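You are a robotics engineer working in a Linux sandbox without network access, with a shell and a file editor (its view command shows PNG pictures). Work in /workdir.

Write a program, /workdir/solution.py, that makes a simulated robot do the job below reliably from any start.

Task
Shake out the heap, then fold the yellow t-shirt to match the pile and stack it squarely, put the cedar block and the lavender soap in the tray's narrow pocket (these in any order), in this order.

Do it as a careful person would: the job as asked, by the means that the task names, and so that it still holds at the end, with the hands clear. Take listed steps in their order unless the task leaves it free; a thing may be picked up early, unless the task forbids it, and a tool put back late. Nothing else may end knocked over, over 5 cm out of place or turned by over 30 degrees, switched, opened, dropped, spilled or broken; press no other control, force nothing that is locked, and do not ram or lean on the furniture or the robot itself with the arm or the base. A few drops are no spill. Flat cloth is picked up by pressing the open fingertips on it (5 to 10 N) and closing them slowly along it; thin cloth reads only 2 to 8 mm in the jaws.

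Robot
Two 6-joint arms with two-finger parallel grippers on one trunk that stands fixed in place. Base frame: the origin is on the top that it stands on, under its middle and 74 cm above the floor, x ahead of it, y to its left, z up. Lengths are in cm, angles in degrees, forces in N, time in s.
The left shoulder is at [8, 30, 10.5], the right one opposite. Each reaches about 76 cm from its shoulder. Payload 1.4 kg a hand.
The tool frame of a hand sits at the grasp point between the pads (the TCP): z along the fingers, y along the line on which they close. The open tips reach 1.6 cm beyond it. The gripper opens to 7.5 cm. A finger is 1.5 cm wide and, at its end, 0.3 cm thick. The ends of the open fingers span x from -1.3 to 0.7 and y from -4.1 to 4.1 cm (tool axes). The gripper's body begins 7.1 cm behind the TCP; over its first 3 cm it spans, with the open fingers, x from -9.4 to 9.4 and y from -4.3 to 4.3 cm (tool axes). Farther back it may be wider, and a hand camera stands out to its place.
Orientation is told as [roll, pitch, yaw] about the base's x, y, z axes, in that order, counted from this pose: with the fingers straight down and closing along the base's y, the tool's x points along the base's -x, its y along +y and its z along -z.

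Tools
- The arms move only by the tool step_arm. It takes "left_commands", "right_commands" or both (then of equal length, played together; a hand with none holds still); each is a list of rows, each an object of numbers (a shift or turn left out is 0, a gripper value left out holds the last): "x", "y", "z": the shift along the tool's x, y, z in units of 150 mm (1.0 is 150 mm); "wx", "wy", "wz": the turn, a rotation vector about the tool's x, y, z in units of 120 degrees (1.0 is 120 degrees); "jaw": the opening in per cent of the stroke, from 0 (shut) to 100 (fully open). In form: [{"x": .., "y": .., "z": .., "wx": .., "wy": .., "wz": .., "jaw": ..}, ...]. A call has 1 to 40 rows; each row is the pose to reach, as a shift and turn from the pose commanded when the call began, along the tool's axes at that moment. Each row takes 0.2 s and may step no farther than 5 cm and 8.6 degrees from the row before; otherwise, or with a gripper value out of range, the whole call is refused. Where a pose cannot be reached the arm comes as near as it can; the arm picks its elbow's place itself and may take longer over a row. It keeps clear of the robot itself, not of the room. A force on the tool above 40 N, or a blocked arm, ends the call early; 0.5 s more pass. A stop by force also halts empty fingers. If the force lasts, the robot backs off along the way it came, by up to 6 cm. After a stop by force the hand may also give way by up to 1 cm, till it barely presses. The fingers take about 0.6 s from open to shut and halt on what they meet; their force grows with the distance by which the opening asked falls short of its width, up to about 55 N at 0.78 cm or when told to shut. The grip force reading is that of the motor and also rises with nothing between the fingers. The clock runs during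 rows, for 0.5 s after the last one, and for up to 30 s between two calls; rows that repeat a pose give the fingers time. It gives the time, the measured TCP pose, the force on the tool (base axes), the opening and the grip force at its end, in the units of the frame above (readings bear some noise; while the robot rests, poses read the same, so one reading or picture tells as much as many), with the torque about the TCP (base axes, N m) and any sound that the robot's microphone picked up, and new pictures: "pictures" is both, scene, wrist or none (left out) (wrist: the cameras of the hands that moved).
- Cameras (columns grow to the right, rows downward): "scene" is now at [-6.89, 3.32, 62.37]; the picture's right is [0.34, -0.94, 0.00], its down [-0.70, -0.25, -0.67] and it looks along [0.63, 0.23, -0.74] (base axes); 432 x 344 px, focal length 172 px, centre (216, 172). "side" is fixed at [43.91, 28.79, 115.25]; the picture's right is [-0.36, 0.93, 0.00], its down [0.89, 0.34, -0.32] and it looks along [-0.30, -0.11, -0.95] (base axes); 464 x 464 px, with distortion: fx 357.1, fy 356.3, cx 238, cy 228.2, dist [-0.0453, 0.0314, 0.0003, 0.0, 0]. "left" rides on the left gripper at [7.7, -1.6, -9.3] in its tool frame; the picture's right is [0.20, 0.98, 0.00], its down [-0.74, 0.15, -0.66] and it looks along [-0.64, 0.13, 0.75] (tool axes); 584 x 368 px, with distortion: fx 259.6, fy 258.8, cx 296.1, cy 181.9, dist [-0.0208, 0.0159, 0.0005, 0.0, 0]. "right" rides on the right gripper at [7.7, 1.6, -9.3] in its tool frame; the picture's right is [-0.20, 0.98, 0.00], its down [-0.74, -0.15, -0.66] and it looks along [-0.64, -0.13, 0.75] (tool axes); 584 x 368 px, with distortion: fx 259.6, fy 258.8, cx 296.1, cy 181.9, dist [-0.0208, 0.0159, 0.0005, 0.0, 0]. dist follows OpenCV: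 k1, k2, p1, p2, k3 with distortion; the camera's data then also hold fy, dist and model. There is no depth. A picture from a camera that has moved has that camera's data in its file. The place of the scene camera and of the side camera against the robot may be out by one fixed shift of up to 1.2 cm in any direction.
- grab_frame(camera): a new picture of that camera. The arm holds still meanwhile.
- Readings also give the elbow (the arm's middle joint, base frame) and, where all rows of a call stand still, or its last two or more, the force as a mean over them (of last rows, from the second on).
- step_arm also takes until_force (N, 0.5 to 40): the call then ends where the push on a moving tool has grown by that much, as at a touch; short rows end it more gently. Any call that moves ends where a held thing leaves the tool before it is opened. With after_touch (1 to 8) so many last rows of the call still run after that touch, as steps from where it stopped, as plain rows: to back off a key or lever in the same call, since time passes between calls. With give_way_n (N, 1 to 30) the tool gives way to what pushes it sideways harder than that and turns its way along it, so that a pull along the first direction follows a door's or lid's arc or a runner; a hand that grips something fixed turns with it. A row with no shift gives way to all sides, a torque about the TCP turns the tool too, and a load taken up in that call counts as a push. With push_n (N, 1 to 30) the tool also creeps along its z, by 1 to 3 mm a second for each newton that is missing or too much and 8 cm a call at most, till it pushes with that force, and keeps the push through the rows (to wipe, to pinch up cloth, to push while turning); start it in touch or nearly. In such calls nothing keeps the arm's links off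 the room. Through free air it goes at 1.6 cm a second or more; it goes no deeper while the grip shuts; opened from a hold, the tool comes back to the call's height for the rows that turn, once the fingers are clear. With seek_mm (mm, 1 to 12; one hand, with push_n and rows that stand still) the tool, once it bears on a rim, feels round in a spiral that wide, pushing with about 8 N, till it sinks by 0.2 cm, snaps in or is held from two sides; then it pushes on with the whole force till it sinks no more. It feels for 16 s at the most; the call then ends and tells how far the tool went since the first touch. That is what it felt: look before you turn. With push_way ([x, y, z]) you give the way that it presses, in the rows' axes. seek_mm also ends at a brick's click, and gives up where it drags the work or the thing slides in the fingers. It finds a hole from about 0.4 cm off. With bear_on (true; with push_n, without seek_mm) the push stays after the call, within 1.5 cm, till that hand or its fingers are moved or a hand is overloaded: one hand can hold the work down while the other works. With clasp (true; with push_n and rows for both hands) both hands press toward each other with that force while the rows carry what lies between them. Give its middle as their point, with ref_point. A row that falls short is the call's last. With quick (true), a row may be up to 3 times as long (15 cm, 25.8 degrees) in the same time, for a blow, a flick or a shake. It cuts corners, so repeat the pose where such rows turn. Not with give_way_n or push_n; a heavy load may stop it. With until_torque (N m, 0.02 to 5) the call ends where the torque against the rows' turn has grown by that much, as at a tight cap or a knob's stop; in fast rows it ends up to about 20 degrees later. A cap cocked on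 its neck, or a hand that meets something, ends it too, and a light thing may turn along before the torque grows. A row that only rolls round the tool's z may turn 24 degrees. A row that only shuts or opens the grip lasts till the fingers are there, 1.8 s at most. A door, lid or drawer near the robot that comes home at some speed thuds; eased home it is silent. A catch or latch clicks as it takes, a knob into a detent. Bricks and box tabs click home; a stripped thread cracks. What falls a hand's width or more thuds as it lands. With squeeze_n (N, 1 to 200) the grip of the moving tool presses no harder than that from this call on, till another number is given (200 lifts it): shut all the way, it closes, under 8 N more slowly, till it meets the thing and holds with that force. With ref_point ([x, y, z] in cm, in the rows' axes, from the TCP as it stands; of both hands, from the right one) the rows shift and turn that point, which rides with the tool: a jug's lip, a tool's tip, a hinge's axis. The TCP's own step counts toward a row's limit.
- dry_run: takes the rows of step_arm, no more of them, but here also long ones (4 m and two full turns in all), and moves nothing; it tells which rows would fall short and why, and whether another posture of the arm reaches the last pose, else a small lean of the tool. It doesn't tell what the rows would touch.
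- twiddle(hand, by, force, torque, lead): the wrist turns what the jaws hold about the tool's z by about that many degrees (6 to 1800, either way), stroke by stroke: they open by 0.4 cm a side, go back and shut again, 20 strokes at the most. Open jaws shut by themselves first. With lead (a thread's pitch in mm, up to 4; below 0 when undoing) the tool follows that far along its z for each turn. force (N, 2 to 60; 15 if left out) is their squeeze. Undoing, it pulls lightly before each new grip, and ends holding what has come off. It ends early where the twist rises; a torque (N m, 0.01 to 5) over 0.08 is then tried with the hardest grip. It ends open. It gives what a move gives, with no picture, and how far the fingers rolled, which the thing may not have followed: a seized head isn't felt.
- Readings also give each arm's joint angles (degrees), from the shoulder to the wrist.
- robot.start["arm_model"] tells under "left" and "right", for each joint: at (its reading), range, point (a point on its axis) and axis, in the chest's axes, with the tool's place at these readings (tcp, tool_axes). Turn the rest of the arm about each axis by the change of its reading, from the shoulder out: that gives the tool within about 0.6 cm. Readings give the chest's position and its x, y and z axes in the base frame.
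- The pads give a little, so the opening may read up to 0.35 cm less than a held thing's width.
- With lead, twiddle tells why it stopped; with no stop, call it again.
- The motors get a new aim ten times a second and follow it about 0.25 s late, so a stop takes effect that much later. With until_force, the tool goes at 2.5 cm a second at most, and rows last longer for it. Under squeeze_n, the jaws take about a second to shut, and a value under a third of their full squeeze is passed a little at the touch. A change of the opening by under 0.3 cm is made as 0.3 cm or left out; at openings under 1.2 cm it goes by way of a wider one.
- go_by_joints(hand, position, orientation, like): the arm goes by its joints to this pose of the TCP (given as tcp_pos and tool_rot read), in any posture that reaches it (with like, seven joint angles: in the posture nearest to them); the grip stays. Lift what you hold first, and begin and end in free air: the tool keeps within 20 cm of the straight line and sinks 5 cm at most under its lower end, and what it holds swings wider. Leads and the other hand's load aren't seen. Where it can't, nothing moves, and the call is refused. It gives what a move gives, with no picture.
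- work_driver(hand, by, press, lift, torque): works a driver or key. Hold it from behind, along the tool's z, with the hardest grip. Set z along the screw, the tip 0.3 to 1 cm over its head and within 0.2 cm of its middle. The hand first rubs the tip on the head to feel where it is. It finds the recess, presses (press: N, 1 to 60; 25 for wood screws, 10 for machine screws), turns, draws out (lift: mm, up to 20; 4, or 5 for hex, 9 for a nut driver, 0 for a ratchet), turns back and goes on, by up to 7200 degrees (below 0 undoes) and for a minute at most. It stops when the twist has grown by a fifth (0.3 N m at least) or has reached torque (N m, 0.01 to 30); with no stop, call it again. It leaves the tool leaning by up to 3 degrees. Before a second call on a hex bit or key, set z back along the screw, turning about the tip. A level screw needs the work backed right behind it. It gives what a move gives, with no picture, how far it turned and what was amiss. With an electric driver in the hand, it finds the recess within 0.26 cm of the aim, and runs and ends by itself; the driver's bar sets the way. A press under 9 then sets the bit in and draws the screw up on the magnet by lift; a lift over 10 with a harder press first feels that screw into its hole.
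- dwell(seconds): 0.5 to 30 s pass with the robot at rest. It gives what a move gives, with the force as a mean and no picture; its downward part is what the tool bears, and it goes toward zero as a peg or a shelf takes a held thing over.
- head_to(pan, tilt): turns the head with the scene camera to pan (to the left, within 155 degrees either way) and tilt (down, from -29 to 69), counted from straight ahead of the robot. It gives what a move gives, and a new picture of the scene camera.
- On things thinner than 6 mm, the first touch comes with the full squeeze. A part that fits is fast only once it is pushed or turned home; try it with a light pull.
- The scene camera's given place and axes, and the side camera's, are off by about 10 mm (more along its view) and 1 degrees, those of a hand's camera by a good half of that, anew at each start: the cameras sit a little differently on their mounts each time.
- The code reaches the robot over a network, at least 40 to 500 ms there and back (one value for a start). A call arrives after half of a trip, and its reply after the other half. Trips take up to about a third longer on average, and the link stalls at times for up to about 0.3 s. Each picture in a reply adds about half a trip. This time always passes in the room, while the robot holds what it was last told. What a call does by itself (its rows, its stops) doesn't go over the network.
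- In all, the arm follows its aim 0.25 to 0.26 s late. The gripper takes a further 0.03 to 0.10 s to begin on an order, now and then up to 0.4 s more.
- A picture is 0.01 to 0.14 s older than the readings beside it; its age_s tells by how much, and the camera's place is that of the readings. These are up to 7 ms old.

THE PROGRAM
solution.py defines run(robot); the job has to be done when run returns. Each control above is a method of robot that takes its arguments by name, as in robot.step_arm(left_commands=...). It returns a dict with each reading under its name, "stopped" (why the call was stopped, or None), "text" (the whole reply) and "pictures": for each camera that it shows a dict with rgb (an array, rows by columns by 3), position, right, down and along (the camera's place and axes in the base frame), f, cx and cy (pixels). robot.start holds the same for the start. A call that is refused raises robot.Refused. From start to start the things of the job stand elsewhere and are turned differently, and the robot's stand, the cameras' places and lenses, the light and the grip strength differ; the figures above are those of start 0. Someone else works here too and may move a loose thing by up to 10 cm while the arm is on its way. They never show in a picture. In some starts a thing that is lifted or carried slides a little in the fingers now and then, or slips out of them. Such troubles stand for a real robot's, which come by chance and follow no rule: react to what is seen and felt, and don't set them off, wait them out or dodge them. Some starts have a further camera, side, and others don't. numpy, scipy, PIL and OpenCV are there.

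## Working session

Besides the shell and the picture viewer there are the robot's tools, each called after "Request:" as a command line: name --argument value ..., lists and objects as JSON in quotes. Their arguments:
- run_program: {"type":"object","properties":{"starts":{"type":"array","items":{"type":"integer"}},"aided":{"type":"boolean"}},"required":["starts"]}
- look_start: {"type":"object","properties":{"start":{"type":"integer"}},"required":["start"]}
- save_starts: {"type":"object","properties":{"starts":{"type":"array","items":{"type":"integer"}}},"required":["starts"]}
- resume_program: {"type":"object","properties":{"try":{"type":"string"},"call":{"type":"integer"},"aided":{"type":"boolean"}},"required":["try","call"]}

Start 0 reads:
time_s: 0.0
left_tcp_pos: [39.74, 29.5, 10.72]
left_tool_rot: [-0.5, 0.8, 0.0]
left_contact_force: [1.0, -0.1, 0.4]
left_moment: [-0.03, 0.02, 0.02]
left_opening: 7.5
left_finger_force: 0.1
left_joint angles: [0.5, 25.3, 0.0, 77.7, 77.8, 89.5, 0.5]
left_elbow: [19.29, 29.9, 34.39]
right_tcp_pos: [39.68, -29.57, 11.99]
right_tool_rot: [0.4, 1.8, -0.1]
right_contact_force: [-0.1, 0.7, 0.3]
right_moment: [0.01, 0.0, -0.02]
right_opening: 7.5
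right_finger_force: 0.0
right_joint angles: [0.5, 26.3, 0.0, 73.6, 81.9, 89.6, 0.5]
right_elbow: [19.7, -29.9, 34.21]
chest position: [-0.02, 0.01, 10.5]
chest axes: [[1.0, 0.0, 0.0], [0.0, 1.0, 0.0], [0.0, 0.0, 1.0]]
head pan, tilt: [20.0, 48.0]
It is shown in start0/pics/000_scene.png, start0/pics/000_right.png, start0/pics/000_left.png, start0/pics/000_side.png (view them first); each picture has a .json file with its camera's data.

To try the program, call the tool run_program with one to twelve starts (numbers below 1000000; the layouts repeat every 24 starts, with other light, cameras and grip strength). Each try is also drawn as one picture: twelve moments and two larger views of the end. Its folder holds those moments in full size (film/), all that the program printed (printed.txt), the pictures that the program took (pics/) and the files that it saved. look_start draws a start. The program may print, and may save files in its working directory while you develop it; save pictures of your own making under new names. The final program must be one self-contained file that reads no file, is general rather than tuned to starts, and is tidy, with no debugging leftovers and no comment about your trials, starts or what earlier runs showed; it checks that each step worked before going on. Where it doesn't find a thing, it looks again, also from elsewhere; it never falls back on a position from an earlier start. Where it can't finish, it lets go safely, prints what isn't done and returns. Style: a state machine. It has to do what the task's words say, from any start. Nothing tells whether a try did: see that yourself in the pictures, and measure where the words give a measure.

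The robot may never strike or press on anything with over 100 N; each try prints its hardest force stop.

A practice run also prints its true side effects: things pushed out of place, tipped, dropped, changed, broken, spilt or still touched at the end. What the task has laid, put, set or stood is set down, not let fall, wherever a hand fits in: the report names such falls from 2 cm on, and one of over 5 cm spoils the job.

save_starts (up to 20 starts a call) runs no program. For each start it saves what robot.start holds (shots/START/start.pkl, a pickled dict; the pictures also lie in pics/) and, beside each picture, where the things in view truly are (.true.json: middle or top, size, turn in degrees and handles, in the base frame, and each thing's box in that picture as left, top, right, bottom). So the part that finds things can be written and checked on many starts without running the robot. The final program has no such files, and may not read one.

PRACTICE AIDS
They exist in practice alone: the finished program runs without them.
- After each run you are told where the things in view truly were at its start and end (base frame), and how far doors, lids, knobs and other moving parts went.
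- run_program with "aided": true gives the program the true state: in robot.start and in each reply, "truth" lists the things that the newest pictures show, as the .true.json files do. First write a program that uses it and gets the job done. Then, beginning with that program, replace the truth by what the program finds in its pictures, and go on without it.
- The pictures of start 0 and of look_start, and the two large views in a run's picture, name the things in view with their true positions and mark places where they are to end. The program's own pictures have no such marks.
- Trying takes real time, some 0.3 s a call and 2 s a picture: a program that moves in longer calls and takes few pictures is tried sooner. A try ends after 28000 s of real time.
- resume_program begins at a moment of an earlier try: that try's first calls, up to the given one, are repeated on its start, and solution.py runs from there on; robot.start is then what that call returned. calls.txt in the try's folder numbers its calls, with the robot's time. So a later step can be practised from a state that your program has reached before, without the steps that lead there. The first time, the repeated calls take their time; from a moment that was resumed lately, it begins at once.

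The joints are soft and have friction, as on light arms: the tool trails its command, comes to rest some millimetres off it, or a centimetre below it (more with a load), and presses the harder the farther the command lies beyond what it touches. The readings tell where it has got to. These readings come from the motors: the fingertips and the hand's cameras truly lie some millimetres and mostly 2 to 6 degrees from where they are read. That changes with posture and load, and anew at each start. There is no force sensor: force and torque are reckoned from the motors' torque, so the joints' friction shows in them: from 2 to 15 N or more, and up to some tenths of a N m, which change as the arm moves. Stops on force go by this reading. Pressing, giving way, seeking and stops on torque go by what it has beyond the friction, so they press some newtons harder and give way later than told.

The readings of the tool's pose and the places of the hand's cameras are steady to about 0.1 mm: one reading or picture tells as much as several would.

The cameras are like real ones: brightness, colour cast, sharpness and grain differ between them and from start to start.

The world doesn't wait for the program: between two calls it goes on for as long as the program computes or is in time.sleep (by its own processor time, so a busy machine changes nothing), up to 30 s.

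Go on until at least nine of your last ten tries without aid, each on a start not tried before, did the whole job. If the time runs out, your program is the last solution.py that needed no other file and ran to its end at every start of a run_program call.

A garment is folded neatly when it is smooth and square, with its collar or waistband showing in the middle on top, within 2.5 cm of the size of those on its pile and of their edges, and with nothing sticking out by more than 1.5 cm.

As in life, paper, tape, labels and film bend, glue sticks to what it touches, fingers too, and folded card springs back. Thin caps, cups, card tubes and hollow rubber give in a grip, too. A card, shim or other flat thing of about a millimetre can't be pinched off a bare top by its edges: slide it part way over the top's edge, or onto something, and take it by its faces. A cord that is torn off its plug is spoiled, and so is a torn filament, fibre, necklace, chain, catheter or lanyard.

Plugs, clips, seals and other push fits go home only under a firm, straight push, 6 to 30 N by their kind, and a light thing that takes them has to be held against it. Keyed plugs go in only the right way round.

```bash
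cd /workdir; ls -laR . | head -50; for f in start0/pics/*.json; do echo $f; cat $f; echo; done; nproc; free -g; python3 -V; pip list 2>/dev/null
```

```text
.:
total 16
drwxr-xr-x  4 agent agent 4096 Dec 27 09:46 .
drwxr-xr-x 22 root  root  4096 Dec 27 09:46 ..
drwxr-xr-x  2 agent agent 4096 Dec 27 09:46 pics
drwxr-xr-x  3 agent agent 4096 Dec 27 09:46 start0

./pics:
total 8
drwxr-xr-x 2 agent agent 4096 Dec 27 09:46 .
drwxr-xr-x 4 agent agent 4096 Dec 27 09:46 ..

./start0:
total 12
drwxr-xr-x 3 agent agent 4096 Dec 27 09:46 .
drwxr-xr-x 4 agent agent 4096 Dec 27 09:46 ..
drwxr-xr-x 2 agent agent 4096 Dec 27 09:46 pics

./start0/pics:
total 996
drwxr-xr-x 2 agent agent   4096 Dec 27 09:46 .
drwxr-xr-x 3 agent agent   4096 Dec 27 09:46 ..
-rw-r--r-- 1 agent agent    270 Jan  1  1970 000_left.json
-rw-r--r-- 1 agent agent 277956 Jan  1  1970 000_left.png
-rw-r--r-- 1 agent agent    270 Jan  1  1970 000_right.json
-rw-r--r-- 1 agent agent 216276 Jan  1  1970 000_right.png
-rw-r--r-- 1 agent agent    193 Jan  1  1970 000_scene.json
-rw-r--r-- 1 agent agent 228009 Jan  1  1970 000_scene.png
-rw-r--r-- 1 agent agent    271 Jan  1  1970 000_side.json
-rw-r--r-- 1 agent agent 267491 Jan  1  1970 000_side.png
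start0/pics/000_left.json
{"position": [32.21, 28.04, 20.25], "right": [-0.2045, 0.9789, -0.0042], "down": [0.747, 0.1589, 0.6456], "along": [0.6327, 0.1289, -0.7636], "f": 259.6, "cx": 296.1, "cy": 181.9, "fy": 258.8, "dist": [-0.0208, 0.0159, 0.0005, 0.0, 0], "model": "radial", "age_s": 0.038}
start0/pics/000_right.json
{"position": [32.18, -27.93, 21.66], "right": [0.2026, 0.9792, 0.0016], "down": [0.7584, -0.158, 0.6324], "along": [0.6196, -0.127, -0.7746], "f": 259.6, "cx": 296.1, "cy": 181.9, "fy": 258.8, "dist": [-0.0208, 0.0159, 0.0005, 0.0, 0], "model": "radial", "age_s": 0.023}
start0/pics/000_scene.json
{"position": [-6.89, 3.32, 62.37], "right": [0.3422, -0.9396, 0.0], "down": [-0.6983, -0.2543, -0.6691], "along": [0.6287, 0.229, -0.7432], "f": 172.3, "cx": 216.0, "cy": 172.0, "age_s": 0.039}
start0/pics/000_side.json
{"position": [43.91, 28.79, 115.25], "right": [-0.3571, 0.9341, 0.0], "down": [0.8851, 0.3384, -0.3196], "along": [-0.2986, -0.1141, -0.9475], "f": 357.1, "cx": 238.0, "cy": 228.2, "fy": 356.3, "dist": [-0.0453, 0.0314, 0.0003, 0.0, 0], "model": "radial", "age_s": 0.056}
2
               total        used        free      shared  buff/cache   available
Mem:               3           0           3           0           0           3
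Swap:              0           0           0
Python 3.13.15
```

View /workdir/start0/pics/000_scene.png

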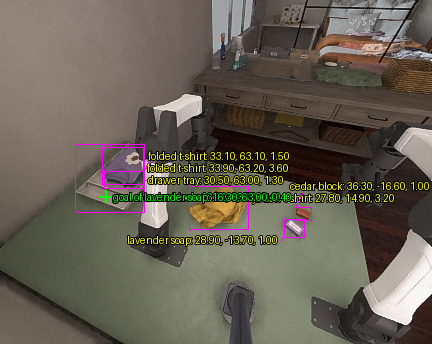

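View /workdir/start0/pics/000_side.png

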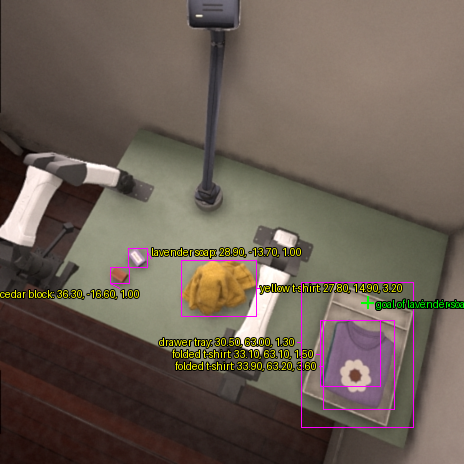

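View /workdir/start0/pics/000_left.png

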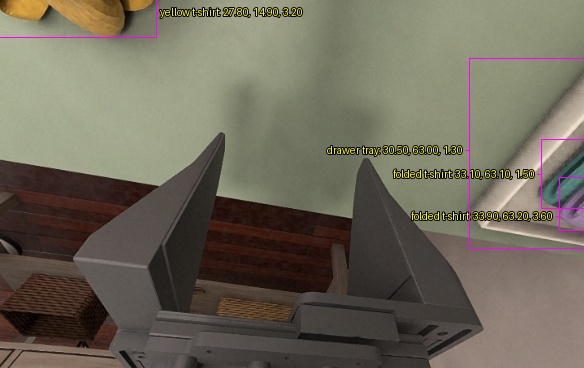

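View /workdir/start0/pics/000_right.png

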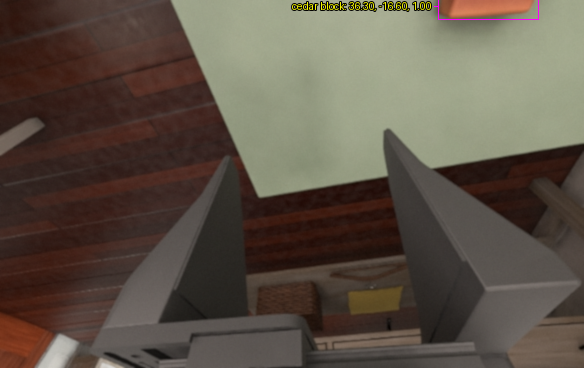

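Request:
save_starts --starts '[0,1,2,3,4,5,6,7,8,9,10,11]'

```text
shots/0: start.pkl, pics/000_scene.true.json, pics/000_right.true.json, pics/000_left.true.json, pics/000_side.true.json
shots/1: start.pkl, pics/000_scene.true.json, pics/000_right.true.json, pics/000_left.true.json, pics/000_side.true.json
shots/2: start.pkl, pics/000_scene.true.json, pics/000_right.true.json, pics/000_left.true.json, pics/000_side.true.json
shots/3: start.pkl, pics/000_scene.true.json, pics/000_right.true.json, pics/000_left.true.json, pics/000_side.true.json
shots/4: start.pkl, pics/000_scene.true.json, pics/000_right.true.json, pics/000_left.true.json, pics/000_side.true.json
shots/5: start.pkl, pics/000_scene.true.json, pics/000_right.true.json, pics/000_left.true.json, pics/000_side.true.json
shots/6: start.pkl, pics/000_scene.true.json, pics/000_right.true.json, pics/000_left.true.json, pics/000_side.true.json
shots/7: start.pkl, pics/000_scene.true.json, pics/000_right.true.json, pics/000_left.true.json, pics/000_side.true.json
shots/8: start.pkl, pics/000_scene.true.json, pics/000_right.true.json, pics/000_left.true.json, pics/000_side.true.json
shots/9: start.pkl, pics/000_scene.true.json, pics/000_right.true.json, pics/000_left.true.json, pics/000_side.true.json
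shots/10: start.pkl, pics/000_scene.true.json, pics/000_right.true.json, pics/000_left.true.json, pics/000_side.true.json
shots/11: start.pkl, pics/000_scene.true.json, pics/000_right.true.json, pics/000_left.true.json, pics/000_side.true.json
```

```bash
cd /workdir; ls -R shots | head -40; python3 -c "
import numpy, scipy, cv2, PIL; print(numpy.__version__, scipy.__version__, cv2.__version__, PIL.__version__)
import importlib
for m in ['matplotlib','skimage','sklearn','torch','numba','mujoco']:
    try: importlib.import_module(m); print(m,'ok')
    except Exception as e: print(m,'no')
"; which gcc g++ cc
```

```text
shots:
0
1
10
11
2
3
4
5
6
7
8
9

shots/0:
pics
start.pkl

shots/0/pics:
000_left.json
000_left.png
000_left.true.json
000_right.json
000_right.png
000_right.true.json
000_scene.json
000_scene.png
000_scene.true.json
000_side.json
000_side.png
000_side.true.json

shots/1:
pics
start.pkl

shots/1/pics:
000_left.json
000_left.png
000_left.true.json
2.3.5 1.16.1 4.12.0 12.3.0
matplotlib no
skimage no
sklearn no
torch no
numba no
mujoco okwhich: no gcc in (/usr/local/sbin:/usr/local/bin:/usr/sbin:/usr/bin:/sbin:/bin)
which: no g++ in (/usr/local/sbin:/usr/local/bin:/usr/sbin:/usr/bin:/sbin:/bin)
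which: no cc in (/usr/local/sbin:/usr/local/bin:/usr/sbin:/usr/bin:/sbin:/bin)
```

```bash
cd /workdir; cat shots/0/pics/000_side.true.json; echo; cat shots/0/pics/000_scene.true.json; echo; python3 -c "
import pickle,pprint
s=pickle.load(open('shots/0/start.pkl','rb'))
for k,v in s.items():
    if k=='pictures':
        for c,p in v.items(): print(c,{a:(b if a!='rgb' else b.shape) for a,b in p.items()})
    else: print(k,':',v)
"
```

```text
{"time_s": 0.0, "things": [{"name": "yellow t-shirt", "centre": [27.8, 14.9, 3.2], "corners": [[37.9, 9.8, 0.4], [23.0, 26.6, 0.8], [17.9, 19.2, 0.2], [35.0, 5.0, 0.4]], "top_z": 11.1, "own_corners": [[35.7, 15.4, 0.1], [28.5, 14.5, 0.1], [22.8, 24.7, 0.1], [33.3, 7.2, 0.1]], "lies_open": 0.2, "neck": [19.4, 17.1, 0.5], "box": [181, 260, 256, 316]}, {"name": "cedar block", "centre": [36.3, -16.6, 1.0], "size": [5.0, 3.2, 2.0], "yaw": 81.0, "tilt": 0, "foot_top_z": [0.0, 2.0], "box": [110, 267, 129, 283]}, {"name": "tray's narrow pocket", "top": [16.3, 63.0, 0.4], "size": [24.0, 5.4], "yaw": 90.0}, {"name": "lavender soap", "centre": [28.9, -13.7, 1.0], "size": [5.6, 3.4, 2.0], "yaw": 62.0, "tilt": 0, "foot_top_z": [0.0, 2.0], "box": [128, 248, 147, 267]}, {"name": "folded t-shirt", "centre": [33.9, 63.2, 3.6], "size": [18.9, 22.9, 2.1], "yaw": 91.0, "tilt": 0, "foot_top_z": [2.6, 4.7], "box": [323, 320, 394, 409]}, {"name": "folded t-shirt", "centre": [33.1, 63.1, 1.5], "size": [18.9, 22.9, 2.1], "yaw": 89.0, "tilt": 0, "foot_top_z": [0.3, 2.7], "box": [320, 320, 380, 386]}, {"name": "drawer tray", "centre": [30.5, 63.0, 1.3], "size": [25.5, 35.0, 2.6], "yaw": 90.0, "tilt": 0, "foot_top_z": [0.0, 2.6], "box": [301, 282, 413, 427]}]}
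{"time_s": 0.0, "things": [{"name": "yellow t-shirt", "centre": [27.8, 14.9, 3.2], "corners": [[37.9, 9.8, 0.4], [23.0, 26.6, 0.8], [17.9, 19.2, 0.2], [35.0, 5.0, 0.4]], "top_z": 11.1, "own_corners": [[35.7, 15.4, 0.1], [28.5, 14.5, 0.1], [22.8, 24.7, 0.1], [33.3, 7.2, 0.1]], "lies_open": 0.2, "neck": [19.4, 17.1, 0.5], "box": [189, 186, 248, 229]}, {"name": "cedar block", "centre": [36.3, -16.6, 1.0], "size": [5.0, 3.2, 2.0], "yaw": 81.0, "tilt": 0, "foot_top_z": [0.0, 2.0], "box": [295, 207, 311, 220]}, {"name": "tray's narrow pocket", "top": [16.3, 63.0, 0.4], "size": [24.0, 5.4], "yaw": 90.0}, {"name": "lavender soap", "centre": [28.9, -13.7, 1.0], "size": [5.6, 3.4, 2.0], "yaw": 62.0, "tilt": 0, "foot_top_z": [0.0, 2.0], "box": [284, 219, 304, 237]}, {"name": "folded t-shirt", "centre": [33.9, 63.2, 3.6], "size": [18.9, 22.9, 2.1], "yaw": 91.0, "tilt": 0, "foot_top_z": [2.6, 4.7], "box": [102, 147, 143, 184]}, {"name": "folded t-shirt", "centre": [33.1, 63.1, 1.5], "size": [18.9, 22.9, 2.1], "yaw": 89.0, "tilt": 0, "foot_top_z": [0.3, 2.7], "box": [104, 171, 144, 188]}, {"name": "drawer tray", "centre": [30.5, 63.0, 1.3], "size": [25.5, 35.0, 2.6], "yaw": 90.0, "tilt": 0, "foot_top_z": [0.0, 2.6], "box": [75, 144, 144, 212]}]}
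stopped : None
text : time_s: 0.0
left_tcp_pos: [39.74, 29.5, 10.72]
left_tool_rot: [-0.5, 0.8, 0.0]
left_contact_force: [1.0, -0.1, 0.4]
left_moment: [-0.03, 0.02, 0.02]
left_opening: 7.5
left_finger_force: 0.1
left_joint angles: [0.5, 25.3, 0.0, 77.7, 77.8, 89.5, 0.5]
left_elbow: [19.29, 29.9, 34.39]
right_tcp_pos: [39.68, -29.57, 11.99]
right_tool_rot: [0.4, 1.8, -0.1]
right_contact_force: [-0.1, 0.7, 0.3]
right_moment: [0.01, 0.0, -0.02]
right_opening: 7.5
right_finger_force: 0.0
right_joint angles: [0.5, 26.3, 0.0, 73.6, 81.9, 89.6, 0.5]
right_elbow: [19.7, -29.9, 34.21]
chest position: [-0.02, 0.01, 10.5]
chest axes: [[1.0, 0.0, 0.0], [0.0, 1.0, 0.0], [0.0, 0.0, 1.0]]
head pan, tilt: [20.0, 48.0]
time_s : 0.0
left_tcp_pos : [39.74, 29.5, 10.72]
left_tool_rot : [-0.5, 0.8, 0.0]
left_contact_force : [1.0, -0.1, 0.4]
left_moment : [-0.03, 0.02, 0.02]
left_opening : 7.5
left_finger_force : 0.1
left_joint angles : [0.5, 25.3, 0.0, 77.7, 77.8, 89.5, 0.5]
left_elbow : [19.29, 29.9, 34.39]
right_tcp_pos : [39.68, -29.57, 11.99]
right_tool_rot : [0.4, 1.8, -0.1]
right_contact_force : [-0.1, 0.7, 0.3]
right_moment : [0.01, 0.0, -0.02]
right_opening : 7.5
right_finger_force : 0.0
right_joint angles : [0.5, 26.3, 0.0, 73.6, 81.9, 89.6, 0.5]
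right_elbow : [19.7, -29.9, 34.21]
chest position : [-0.02, 0.01, 10.5]
chest axes : [[1.0, 0.0, 0.0], [0.0, 1.0, 0.0], [0.0, 0.0, 1.0]]
head pan, tilt : [20.0, 48.0]
scene {'position': array([-6.89,  3.32, 62.37]), 'right': array([ 0.3422, -0.9396,  0.    ]), 'down': array([-0.6983, -0.2543, -0.6691]), 'along': array([ 0.6287,  0.229 , -0.7432]), 'f': 172.3, 'cx': 216.0, 'cy': 172.0, 'age_s': 0.039, 'rgb': (344, 432, 3)}
right {'position': array([ 32.18, -27.93,  21.66]), 'right': array([0.2026, 0.9792, 0.0016]), 'down': array([ 0.7584, -0.158 ,  0.6324]), 'along': array([ 0.6196, -0.127 , -0.7746]), 'f': 259.6, 'cx': 296.1, 'cy': 181.9, 'fy': 258.8, 'dist': array([-0.0208,  0.0159,  0.0005,  0.    ,  0.    ]), 'model': 'radial', 'age_s': 0.023, 'rgb': (368, 584, 3)}
left {'position': array([32.21, 28.04, 20.25]), 'right': array([-0.2045,  0.9789, -0.0042]), 'down': array([0.747 , 0.1589, 0.6456]), 'along': array([ 0.6327,  0.1289, -0.7636]), 'f': 259.6, 'cx': 296.1, 'cy': 181.9, 'fy': 258.8, 'dist': array([-0.0208,  0.0159,  0.0005,  0.    ,  0.    ]), 'model': 'radial', 'age_s': 0.038, 'rgb': (368, 584, 3)}
side {'position': array([ 43.91,  28.79, 115.25]), 'right': array([-0.3571,  0.9341,  0.    ]), 'down': array([ 0.8851,  0.3384, -0.3196]), 'along': array([-0.2986, -0.1141, -0.9475]), 'f': 357.1, 'cx': 238.0, 'cy': 228.2, 'fy': 356.3, 'dist': array([-0.0453,  0.0314,  0.0003,  0.    ,  0.    ]), 'model': 'radial', 'age_s': 0.056, 'rgb': (464, 464, 3)}
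arm_model : {'left': {'at': [0.53, 25.3, 0.0, 77.74, 77.79, 89.52, 0.53], 'range': [[-148.0, 173.0], [-88.0, 118.0], [0.0, 0.0], [2.0, 175.0], [-88.0, 88.0], [2.0, 178.0], [-118.0, 118.0]], 'point': [[6.0, 30.0, -4.09], [8.0, 29.98, 0.0], [8.0, 29.98, 0.0], [19.28, 29.88, 23.87], [44.5, 29.64, 24.19], [48.34, 29.61, 16.74], [44.34, 29.62, 13.26]], 'axis': [[0.0, 0.0, -1.0], [0.0092, 1.0, 0.0], [0.0, 0.0, 0.0], [0.0092, 1.0, 0.0], [0.0092, 1.0, 0.0], [0.9999, -0.0092, -0.0144], [0.0145, 0.0082, 0.9999]], 'slides': [False, False, False, False, False, False, False], 'tcp': [39.75, 29.51, 0.23], 'tool_axes': [[-0.9999, 0.0, 0.0145], [-0.0001, 1.0, -0.0082], [-0.0145, -0.0082, -0.9999]]}, 'right': {'at': [0.47, 26.26, 0.0, 73.62, 81.94, 89.6, 0.54], 'range': [[-148.0, 173.0], [-88.0, 118.0], [0.0, 0.0], [2.0, 175.0], [-88.0, 88.0], [2.0, 178.0], [-118.0, 118.0]], 'point': [[6.0, -30.0, -4.09], [8.0, -29.98, 0.0], [8.0, -29.98, 0.0], [19.68, -29.88, 23.68], [44.85, -29.68, 25.39], [48.56, -29.65, 17.86], [44.5, -29.66, 14.46]], 'axis': [[0.0, 0.0, 1.0], [-0.0082, 1.0, 0.0], [0.0, 0.0, 0.0], [-0.0082, 1.0, 0.0], [-0.0082, 1.0, 0.0], [-0.9995, -0.0082, 0.0318], [-0.0319, 0.0067, -0.9995]], 'slides': [False, False, False, False, False, False, False], 'tcp': [39.68, -29.57, 1.51], 'tool_axes': [[-0.9995, 0.0011, 0.0319], [0.0013, 1.0, 0.0067], [-0.0319, 0.0067, -0.9995]]}}
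```

Request:
save_starts --starts '[12,13,14,15,16,17,18,19,20,21,22,23]'

```text
shots/12: start.pkl, pics/000_scene.true.json, pics/000_right.true.json, pics/000_left.true.json, pics/000_side.true.json
shots/13: start.pkl, pics/000_scene.true.json, pics/000_right.true.json, pics/000_left.true.json, pics/000_side.true.json
shots/14: start.pkl, pics/000_scene.true.json, pics/000_right.true.json, pics/000_left.true.json, pics/000_side.true.json
shots/15: start.pkl, pics/000_scene.true.json, pics/000_right.true.json, pics/000_left.true.json, pics/000_side.true.json
shots/16: start.pkl, pics/000_scene.true.json, pics/000_right.true.json, pics/000_left.true.json, pics/000_side.true.json
shots/17: start.pkl, pics/000_scene.true.json, pics/000_right.true.json, pics/000_left.true.json, pics/000_side.true.json
shots/18: start.pkl, pics/000_scene.true.json, pics/000_right.true.json, pics/000_left.true.json, pics/000_side.true.json
shots/19: start.pkl, pics/000_scene.true.json, pics/000_right.true.json, pics/000_left.true.json, pics/000_side.true.json
shots/20: start.pkl, pics/000_scene.true.json, pics/000_right.true.json, pics/000_left.true.json, pics/000_side.true.json
shots/21: start.pkl, pics/000_scene.true.json, pics/000_right.true.json, pics/000_left.true.json, pics/000_side.true.json
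shots/22: start.pkl, pics/000_scene.true.json, pics/000_right.true.json, pics/000_left.true.json, pics/000_side.true.json
shots/23: start.pkl, pics/000_scene.true.json, pics/000_right.true.json, pics/000_left.true.json, pics/000_side.true.json
```

```bash
cd /workdir; mkdir -p dev out; cat > dev/ov.py <<'E'
import pickle,json,glob,numpy as np,cv2
sides=[];scenes=[]
for i in range(24):
    s=pickle.load(open(f'shots/{i}/start.pkl','rb'))
    T={}
    for f in glob.glob(f'shots/{i}/pics/*.true.json'):
        for t in json.load(open(f))['things']:
            T[(t['name'],tuple(t.get('centre',t.get('top'))))]=t
    print('---',i,list(s['pictures']),s['head pan, tilt'],s['left_tcp_pos'],s['right_tcp_pos'],s['pictures']['scene']['position'],s['pictures']['scene']['f'],s['pictures']['scene']['rgb'].shape, s['arm_model']['left']['point'][0])
    for k,t in sorted(T.items()):
        print('   ',k,t.get('size'),t.get('yaw'),t.get('top_z',''),t.get('lies_open',''))
    im=s['pictures']['scene']['rgb'][:,:,::-1].copy(); cv2.putText(im,str(i),(5,20),0,.7,(0,255,255),2); scenes.append(cv2.resize(im,(432,344)))
    if 'side' in s['pictures']:
        im=s['pictures']['side']['rgb'][:,:,::-1].copy(); cv2.putText(im,str(i),(5,20),0,.7,(0,255,255),2); sides.append(cv2.resize(im,(464,464)))
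def grid(L,n):
    while len(L)%n: L.append(L[0]*0)
    return np.vstack([np.hstack(L[i:i+n]) for i in range(0,len(L),n)])
cv2.imwrite('out/scenes_a.png',grid(scenes[:12],4));cv2.imwrite('out/scenes_b.png',grid(scenes[12:],4));cv2.imwrite('out/sides.png',grid(sides,4))
E
python3 dev/ov.py
```

```text
--- 0 ['scene', 'right', 'left', 'side'] [20.0, 48.0] [39.74, 29.5, 10.72] [39.68, -29.57, 11.99] [-6.89  3.32 62.37] 172.3 (344, 432, 3) [6.0, 30.0, -4.09]
    ('cedar block', (36.3, -16.6, 1.0)) [5.0, 3.2, 2.0] 81.0  
    ('drawer tray', (30.5, 63.0, 1.3)) [25.5, 35.0, 2.6] 90.0  
    ('folded t-shirt', (33.1, 63.1, 1.5)) [18.9, 22.9, 2.1] 89.0  
    ('folded t-shirt', (33.9, 63.2, 3.6)) [18.9, 22.9, 2.1] 91.0  
    ('lavender soap', (28.9, -13.7, 1.0)) [5.6, 3.4, 2.0] 62.0  
    ("tray's narrow pocket", (16.3, 63.0, 0.4)) [24.0, 5.4] 90.0  
    ('yellow t-shirt', (27.8, 14.9, 3.2)) None None 11.1 0.2
--- 1 ['scene', 'right', 'left', 'side'] [27.6, 61.8] [39.64, 29.53, 12.04] [39.66, -29.54, 12.66] [-9.14  3.6  60.27] 162.4 (344, 432, 3) [6.0, 30.0, -4.09]
    ('cedar block', (36.6, -17.8, 1.0)) [5.0, 3.2, 2.0] 92.0  
    ('drawer tray', (30.5, 63.0, 1.3)) [25.5, 35.0, 2.6] 90.0  
    ('folded t-shirt', (33.1, 63.1, 1.5)) [18.9, 22.9, 2.1] 89.0  
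    ('folded t-shirt', (33.9, 63.2, 3.6)) [18.9, 22.9, 2.1] 91.0  
    ('lavender soap', (26.5, -16.6, 1.0)) [5.6, 3.4, 2.0] 67.0  
    ("tray's narrow pocket", (16.3, 63.0, 0.4)) [24.0, 5.4] 90.0  
    ('yellow t-shirt', (36.9, 11.7, 3.2)) None None 11.1 0.2
--- 2 ['scene', 'right', 'left', 'side'] [31.4, 68.8] [39.6, 29.54, 11.32] [39.58, -29.48, 12.01] [-10.39   3.42  59.39] 189.0 (344, 432, 3) [6.0, 30.0, -4.09]
    ('cedar block', (23.2, -14.5, 1.0)) [5.0, 3.2, 2.0] 89.0  
    ('drawer tray', (15.5, 63.0, 1.3)) [25.5, 35.0, 2.6] 90.0  
    ('folded t-shirt', (18.1, 63.1, 1.5)) [18.9, 22.9, 2.1] 89.0  
    ('folded t-shirt', (18.9, 63.2, 3.6)) [18.9, 22.9, 2.1] 91.0  
    ('lavender soap', (13.6, -18.6, 1.0)) [5.6, 3.4, 2.0] 63.0  
    ("tray's narrow pocket", (1.3, 63.0, 0.4)) [24.0, 5.4] 90.0  
    ('yellow t-shirt', (13.9, 5.1, 3.2)) None None 11.1 0.2
--- 3 ['scene', 'right', 'left', 'side'] [25.0, 57.2] [39.42, 29.51, 11.58] [39.72, -29.53, 11.98] [-8.34  3.57 60.92] 180.1 (344, 432, 3) [6.0, 30.0, -4.09]
    ('cedar block', (38.6, -17.5, 1.0)) [5.0, 3.2, 2.0] 89.0  
    ('drawer tray', (27.4, 63.6, 1.3)) [25.5, 35.0, 2.6] 92.0  
    ('folded t-shirt', (29.7, 63.7, 1.5)) [18.9, 22.9, 2.1] 91.0  
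    ('folded t-shirt', (30.7, 64.0, 3.6)) [18.9, 22.9, 2.1] 93.0  
    ('lavender soap', (28.6, -15.5, 1.0)) [5.6, 3.4, 2.0] 103.0  
    ("tray's narrow pocket", (13.2, 63.1, 0.4)) [24.0, 5.4] 92.0  
    ('yellow t-shirt', (37.3, 10.1, 3.2)) None None 11.1 0.2
--- 4 ['scene', 'right', 'left', 'side'] [22.9, 63.1] [39.51, 29.53, 11.32] [39.78, -29.55, 11.96] [-9.07  2.93 60.09] 173.0 (344, 432, 3) [6.0, 30.0, -4.09]
    ('cedar block', (32.2, -18.3, 1.0)) [5.0, 3.2, 2.0] 82.0  
    ('drawer tray', (24.1, 58.1, 1.3)) [25.5, 35.0, 2.6] 90.0  
    ('folded t-shirt', (26.7, 58.2, 1.5)) [18.9, 22.9, 2.1] 89.0  
    ('folded t-shirt', (27.5, 58.3, 3.6)) [18.9, 22.9, 2.1] 90.0  
    ('lavender soap', (24.0, -23.9, 1.0)) [5.6, 3.4, 2.0] 102.0  
    ("tray's narrow pocket", (9.9, 58.2, 0.4)) [24.0, 5.4] 90.0  
    ('yellow t-shirt', (24.5, 0.6, 3.2)) None None 11.1 0.21
--- 5 ['scene', 'right', 'left', 'side'] [24.5, 58.1] [39.55, 29.5, 11.78] [39.46, -29.56, 12.46] [-8.45  3.45 60.77] 176.2 (344, 432, 3) [6.0, 30.0, -4.09]
    ('cedar block', (33.6, -22.3, 1.0)) [5.0, 3.2, 2.0] 118.0  
    ('drawer tray', (24.9, 58.4, 1.3)) [25.5, 35.0, 2.6] 91.0  
    ('folded t-shirt', (27.5, 58.4, 1.5)) [18.9, 22.9, 2.1] 90.0  
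    ('folded t-shirt', (28.3, 58.6, 3.6)) [18.9, 22.9, 2.1] 91.0  
    ('lavender soap', (22.1, -19.7, 1.0)) [5.6, 3.4, 2.0] 118.0  
    ("tray's narrow pocket", (10.7, 58.2, 0.4)) [24.0, 5.4] 91.0  
    ('yellow t-shirt', (22.5, 1.1, 3.2)) None None 11.1 0.21
--- 6 ['scene', 'right', 'left', 'side'] [18.3, 61.6] [39.56, 29.57, 11.21] [39.63, -29.54, 11.88] [-8.63  2.44 60.28] 168.0 (344, 432, 3) [6.0, 30.0, -4.09]
    ('cedar block', (26.1, -18.9, 1.0)) [5.0, 3.2, 2.0] 100.0  
    ('drawer tray', (22.6, 58.9, 1.3)) [25.5, 35.0, 2.6] 91.0  
    ('folded t-shirt', (25.2, 58.9, 1.5)) [18.9, 22.9, 2.1] 90.0  
    ('folded t-shirt', (26.0, 59.1, 3.6)) [18.9, 22.9, 2.1] 91.0  
    ('lavender soap', (18.1, -24.0, 1.0)) [5.6, 3.4, 2.0] 90.0  
    ("tray's narrow pocket", (8.4, 58.7, 0.4)) [24.0, 5.4] 91.0  
    ('yellow t-shirt', (14.8, 3.4, 3.2)) None None 11.1 0.2
--- 7 ['scene', 'right', 'left', 'side'] [17.6, 65.3] [39.29, 29.51, 11.44] [39.77, -29.54, 11.91] [-9.17  2.16 59.81] 175.8 (344, 432, 3) [6.0, 30.0, -4.09]
    ('cedar block', (34.1, -22.0, 1.0)) [5.0, 3.2, 2.0] 88.0  
    ('drawer tray', (25.5, 58.0, 1.3)) [25.5, 35.0, 2.6] 90.0  
    ('folded t-shirt', (28.1, 58.1, 1.5)) [18.9, 22.9, 2.1] 89.0  
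    ('folded t-shirt', (28.9, 58.2, 3.6)) [18.9, 22.9, 2.1] 91.0  
    ('lavender soap', (20.8, -22.2, 1.0)) [5.6, 3.4, 2.0] 81.0  
    ("tray's narrow pocket", (11.3, 58.0, 0.4)) [24.0, 5.4] 90.0  
    ('yellow t-shirt', (19.6, 3.9, 3.2)) None None 11.1 0.21
--- 8 ['scene', 'right', 'left', 'side'] [22.5, 65.6] [39.79, 29.55, 11.14] [39.65, -29.55, 12.19] [-9.42  2.73 59.77] 177.7 (344, 432, 3) [6.0, 30.0, -4.09]
    ('cedar block', (36.6, -24.4, 1.0)) [5.0, 3.2, 2.0] 73.0  
    ('drawer tray', (27.5, 53.1, 1.3)) [25.5, 35.0, 2.6] 90.0  
    ('folded t-shirt', (30.1, 53.1, 1.5)) [18.9, 22.9, 2.1] 89.0  
    ('folded t-shirt', (30.9, 53.3, 3.6)) [18.9, 22.9, 2.1] 91.0  
    ('lavender soap', (28.6, -26.4, 1.0)) [5.6, 3.4, 2.0] 76.0  
    ("tray's narrow pocket", (13.3, 53.0, 0.4)) [24.0, 5.4] 90.0  
    ('yellow t-shirt', (35.0, -0.3, 3.2)) None None 11.1 0.2
--- 9 ['scene', 'right', 'left', 'side'] [23.4, 55.8] [39.76, 29.49, 11.78] [39.36, -29.57, 12.46] [-8.06  3.44 61.13] 189.2 (344, 432, 3) [6.0, 30.0, -4.09]
    ('cedar block', (39.7, -13.0, 1.0)) [5.0, 3.2, 2.0] 90.0  
    ('drawer tray', (30.5, 63.0, 1.3)) [25.5, 35.0, 2.6] 90.0  
    ('folded t-shirt', (33.1, 63.1, 1.5)) [18.9, 22.9, 2.1] 89.0  
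    ('folded t-shirt', (33.9, 63.2, 3.6)) [18.9, 22.9, 2.1] 91.0  
    ('lavender soap', (27.1, -13.1, 1.0)) [5.6, 3.4, 2.0] 85.0  
    ("tray's narrow pocket", (16.3, 63.0, 0.4)) [24.0, 5.4] 90.0  
    ('yellow t-shirt', (33.5, 8.4, 3.2)) None None 11.1 0.21
--- 10 ['scene', 'right', 'left', 'side'] [19.5, 57.9] [39.77, 29.52, 11.26] [39.63, -29.56, 11.91] [-8.13  2.79 60.82] 195.2 (344, 432, 3) [6.0, 30.0, -4.09]
    ('cedar block', (33.4, -19.1, 1.0)) [5.0, 3.2, 2.0] 82.0  
    ('drawer tray', (25.5, 58.0, 1.3)) [25.5, 35.0, 2.6] 90.0  
    ('folded t-shirt', (28.1, 58.1, 1.5)) [18.9, 22.9, 2.1] 89.0  
    ('folded t-shirt', (28.9, 58.2, 3.6)) [18.9, 22.9, 2.1] 91.0  
    ('lavender soap', (21.2, -22.2, 1.0)) [5.6, 3.4, 2.0] 114.0  
    ("tray's narrow pocket", (11.3, 58.0, 0.4)) [24.0, 5.4] 90.0  
    ('yellow t-shirt', (21.2, 0.7, 3.2)) None None 11.1 0.21
--- 11 ['scene', 'right', 'left', 'side'] [17.6, 50.1] [39.33, 29.52, 11.67] [39.47, -29.49, 12.1] [-7.02  2.85 62.02] 224.5 (344, 432, 3) [6.0, 30.0, -4.09]
    ('cedar block', (37.1, -24.0, 1.0)) [5.0, 3.2, 2.0] 81.0  
    ('drawer tray', (30.7, 53.7, 1.3)) [25.5, 35.0, 2.6] 90.0  
    ('folded t-shirt', (33.3, 53.8, 1.5)) [18.9, 22.9, 2.1] 90.0  
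    ('folded t-shirt', (34.0, 54.0, 3.6)) [18.9, 22.9, 2.1] 91.0  
    ('lavender soap', (29.6, -27.1, 1.0)) [5.6, 3.4, 2.0] 92.0  
    ("tray's narrow pocket", (16.5, 53.6, 0.4)) [24.0, 5.4] 90.0  
    ('yellow t-shirt', (34.6, -2.6, 3.2)) None None 11.1 0.2
--- 12 ['scene', 'right', 'left', 'side'] [8.8, 54.8] [39.62, 29.54, 10.75] [39.8, -29.52, 12.35] [-7.31  1.35 61.28] 172.0 (344, 432, 3) [6.0, 30.0, -4.09]
    ('cedar block', (39.6, -33.1, 1.0)) [5.0, 3.2, 2.0] 76.0  
    ('drawer tray', (30.0, 43.8, 1.3)) [25.5, 35.0, 2.6] 89.0  
    ('folded t-shirt', (32.6, 43.9, 1.5)) [18.9, 22.9, 2.1] 88.0  
    ('folded t-shirt', (33.3, 44.0, 3.6)) [18.9, 22.9, 2.1] 90.0  
    ('lavender soap', (28.3, -35.6, 1.0)) [5.6, 3.4, 2.0] 84.0  
    ("tray's narrow pocket", (15.8, 44.0, 0.4)) [24.0, 5.4] 89.0  
    ('yellow t-shirt', (28.9, -11.4, 3.2)) None None 11.1 0.2
--- 13 ['scene', 'right', 'left', 'side'] [21.8, 55.6] [39.79, 29.56, 11.3] [39.72, -29.49, 11.94] [-7.94  3.22 61.15] 212.2 (344, 432, 3) [6.0, 30.0, -4.09]
    ('cedar block', (37.9, -25.5, 1.0)) [5.0, 3.2, 2.0] 116.0  
    ('drawer tray', (30.5, 53.0, 1.3)) [25.5, 35.0, 2.6] 90.0  
    ('folded t-shirt', (33.1, 53.1, 1.5)) [18.9, 22.9, 2.1] 89.0  
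    ('folded t-shirt', (33.9, 53.2, 3.6)) [18.9, 22.9, 2.1] 91.0  
    ('lavender soap', (28.1, -23.2, 1.0)) [5.6, 3.4, 2.0] 97.0  
    ("tray's narrow pocket", (16.3, 53.0, 0.4)) [24.0, 5.4] 90.0  
    ('yellow t-shirt', (30.5, -0.4, 3.2)) None None 11.1 0.21
--- 14 ['scene', 'right', 'left', 'side'] [20.4, 49.2] [39.24, 29.51, 11.51] [39.63, -29.46, 12.09] [-7.06  3.33 62.17] 192.0 (344, 432, 3) [6.0, 30.0, -4.09]
    ('cedar block', (36.5, -26.5, 1.0)) [5.0, 3.2, 2.0] 94.0  
    ('drawer tray', (26.7, 53.9, 1.3)) [25.5, 35.0, 2.6] 89.0  
    ('folded t-shirt', (29.3, 54.0, 1.5)) [18.9, 22.9, 2.1] 88.0  
    ('folded t-shirt', (30.1, 54.1, 3.6)) [18.9, 22.9, 2.1] 90.0  
    ('lavender soap', (26.8, -27.1, 1.0)) [5.6, 3.4, 2.0] 84.0  
    ("tray's narrow pocket", (12.5, 54.1, 0.4)) [24.0, 5.4] 89.0  
    ('yellow t-shirt', (30.9, -0.4, 3.2)) None None 11.1 0.21
--- 15 ['scene', 'right', 'left', 'side'] [16.9, 54.6] [39.75, 29.51, 11.24] [39.59, -29.55, 11.96] [-7.55  2.57 61.31] 164.8 (344, 432, 3) [6.0, 30.0, -4.09]
    ('cedar block', (32.8, -21.9, 1.0)) [5.0, 3.2, 2.0] 98.0  
    ('drawer tray', (24.3, 58.0, 1.3)) [25.5, 35.0, 2.6] 91.0  
    ('folded t-shirt', (26.9, 58.1, 1.5)) [18.9, 22.9, 2.1] 90.0  
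    ('folded t-shirt', (27.7, 58.3, 3.6)) [18.9, 22.9, 2.1] 91.0  
    ('lavender soap', (21.1, -23.1, 1.0)) [5.6, 3.4, 2.0] 94.0  
    ("tray's narrow pocket", (10.1, 57.9, 0.4)) [24.0, 5.4] 91.0  
    ('yellow t-shirt', (22.7, 6.5, 3.2)) None None 11.1 0.2
--- 16 ['scene', 'right', 'left', 'side'] [25.1, 68.1] [39.69, 29.5, 11.32] [39.7, -29.6, 11.93] [-9.94  2.84 59.47] 223.7 (344, 432, 3) [6.0, 30.0, -4.09]
    ('cedar block', (31.0, -21.0, 1.0)) [5.0, 3.2, 2.0] 110.0  
    ('drawer tray', (22.2, 58.9, 1.3)) [25.5, 35.0, 2.6] 86.0  
    ('folded t-shirt', (24.8, 59.1, 1.5)) [18.9, 22.9, 2.1] 86.0  
    ('folded t-shirt', (25.5, 58.9, 3.6)) [18.9, 22.9, 2.1] 87.0  
    ('lavender soap', (22.6, -23.2, 1.0)) [5.6, 3.4, 2.0] 105.0  
    ("tray's narrow pocket", (8.0, 59.8, 0.4)) [24.0, 5.4] 86.0  
    ('yellow t-shirt', (21.7, 0.8, 3.2)) None None 11.1 0.21
--- 17 ['scene', 'right', 'left', 'side'] [27.5, 55.0] [39.79, 29.47, 11.52] [39.76, -29.6, 11.95] [-8.23  4.05 61.24] 219.8 (344, 432, 3) [6.0, 30.0, -4.09]
    ('cedar block', (37.2, -17.1, 1.0)) [5.0, 3.2, 2.0] 110.0  
    ('drawer tray', (27.2, 63.9, 1.3)) [25.5, 35.0, 2.6] 88.0  
    ('folded t-shirt', (29.9, 64.0, 1.5)) [18.9, 22.9, 2.1] 87.0  
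    ('folded t-shirt', (30.6, 64.0, 3.6)) [18.9, 22.9, 2.1] 88.0  
    ('lavender soap', (29.3, -15.1, 1.0)) [5.6, 3.4, 2.0] 108.0  
    ("tray's narrow pocket", (13.0, 64.5, 0.4)) [24.0, 5.4] 88.0  
    ('yellow t-shirt', (25.6, 12.6, 3.2)) None None 11.1 0.2
--- 18 ['scene', 'right', 'left', 'side'] [26.9, 64.9] [39.66, 29.53, 11.3] [39.73, -29.59, 11.93] [-9.54  3.27 59.86] 175.3 (344, 432, 3) [6.0, 30.0, -4.09]
    ('cedar block', (32.0, -19.9, 1.0)) [5.0, 3.2, 2.0] 88.0  
    ('drawer tray', (25.6, 58.6, 1.3)) [25.5, 35.0, 2.6] 90.0  
    ('folded t-shirt', (28.2, 58.7, 1.5)) [18.9, 22.9, 2.1] 90.0  
    ('folded t-shirt', (29.0, 58.9, 3.6)) [18.9, 22.9, 2.1] 91.0  
    ('lavender soap', (22.3, -21.9, 1.0)) [5.6, 3.4, 2.0] 82.0  
    ("tray's narrow pocket", (11.4, 58.5, 0.4)) [24.0, 5.4] 90.0  
    ('yellow t-shirt', (20.5, 2.6, 3.2)) None None 11.1 0.21
--- 19 ['scene', 'right', 'left', 'side'] [30.7, 68.8] [39.75, 29.52, 10.83] [39.85, -29.52, 12.01] [-10.34   3.35  59.4 ] 165.1 (344, 432, 3) [6.0, 30.0, -4.09]
    ('cedar block', (22.8, -15.7, 1.0)) [5.0, 3.2, 2.0] 73.0  
    ('drawer tray', (15.5, 63.0, 1.3)) [25.5, 35.0, 2.6] 90.0  
    ('folded t-shirt', (18.1, 63.1, 1.5)) [18.9, 22.9, 2.1] 89.0  
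    ('folded t-shirt', (18.9, 63.2, 3.6)) [18.9, 22.9, 2.1] 91.0  
    ('lavender soap', (14.6, -17.6, 1.0)) [5.6, 3.4, 2.0] 84.0  
    ("tray's narrow pocket", (1.3, 63.0, 0.4)) [24.0, 5.4] 90.0  
    ('yellow t-shirt', (18.6, 9.1, 3.2)) None None 11.1 0.21
--- 20 ['scene', 'right', 'left', 'side'] [24.5, 68.2] [39.74, 29.49, 11.27] [39.76, -29.48, 11.89] [-9.92  2.77 59.46] 218.0 (344, 432, 3) [6.0, 30.0, -4.09]
    ('cedar block', (34.6, -18.4, 1.0)) [5.0, 3.2, 2.0] 73.0  
    ('drawer tray', (25.5, 58.0, 1.3)) [25.5, 35.0, 2.6] 90.0  
    ('folded t-shirt', (28.1, 58.1, 1.5)) [18.9, 22.9, 2.1] 89.0  
    ('folded t-shirt', (28.9, 58.2, 3.6)) [18.9, 22.9, 2.1] 91.0  
    ('lavender soap', (22.0, -20.5, 1.0)) [5.6, 3.4, 2.0] 73.0  
    ("tray's narrow pocket", (11.3, 58.0, 0.4)) [24.0, 5.4] 90.0  
    ('yellow t-shirt', (17.0, 6.7, 3.2)) None None 11.1 0.2
--- 21 ['scene', 'right', 'left', 'side'] [26.0, 61.2] [39.83, 29.49, 11.74] [39.53, -29.55, 12.42] [-8.96  3.44 60.34] 179.8 (344, 432, 3) [6.0, 30.0, -4.09]
    ('cedar block', (33.8, -22.5, 1.0)) [5.0, 3.2, 2.0] 81.0  
    ('drawer tray', (25.5, 58.0, 1.3)) [25.5, 35.0, 2.6] 90.0  
    ('folded t-shirt', (28.1, 58.1, 1.5)) [18.9, 22.9, 2.1] 89.0  
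    ('folded t-shirt', (28.9, 58.2, 3.6)) [18.9, 22.9, 2.1] 91.0  
    ('lavender soap', (24.0, -22.9, 1.0)) [5.6, 3.4, 2.0] 84.0  
    ("tray's narrow pocket", (11.3, 58.0, 0.4)) [24.0, 5.4] 90.0  
    ('yellow t-shirt', (18.5, 2.8, 3.2)) None None 11.1 0.2
--- 22 ['scene', 'right', 'left', 'side'] [22.5, 52.0] [39.62, 29.56, 11.34] [39.61, -29.5, 11.98] [-7.52  3.52 61.72] 184.2 (344, 432, 3) [6.0, 30.0, -4.09]
    ('cedar block', (31.6, -18.8, 1.0)) [5.0, 3.2, 2.0] 108.0  
    ('drawer tray', (25.9, 63.6, 1.3)) [25.5, 35.0, 2.6] 88.0  
    ('folded t-shirt', (28.5, 63.8, 1.5)) [18.9, 22.9, 2.1] 87.0  
    ('folded t-shirt', (29.2, 63.7, 3.6)) [18.9, 22.9, 2.1] 88.0  
    ('lavender soap', (23.7, -17.4, 1.0)) [5.6, 3.4, 2.0] 80.0  
    ("tray's narrow pocket", (11.7, 64.2, 0.4)) [24.0, 5.4] 88.0  
    ('yellow t-shirt', (29.7, 8.7, 3.2)) None None 11.1 0.2
--- 23 ['scene', 'right', 'left', 'side'] [20.7, 60.8] [39.46, 29.54, 11.79] [39.47, -29.55, 12.43] [-8.61  2.79 60.4 ] 198.5 (344, 432, 3) [6.0, 30.0, -4.09]
    ('cedar block', (32.9, -22.5, 1.0)) [5.0, 3.2, 2.0] 86.0  
    ('drawer tray', (26.1, 58.3, 1.3)) [25.5, 35.0, 2.6] 91.0  
    ('folded t-shirt', (28.6, 58.4, 1.5)) [18.9, 22.9, 2.1] 91.0  
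    ('folded t-shirt', (29.5, 58.6, 3.6)) [18.9, 22.9, 2.1] 92.0  
    ('lavender soap', (23.5, -23.9, 1.0)) [5.6, 3.4, 2.0] 79.0  
    ("tray's narrow pocket", (11.9, 58.0, 0.4)) [24.0, 5.4] 91.0  
    ('yellow t-shirt', (20.8, 2.1, 3.2)) None None 11.1 0.21
```

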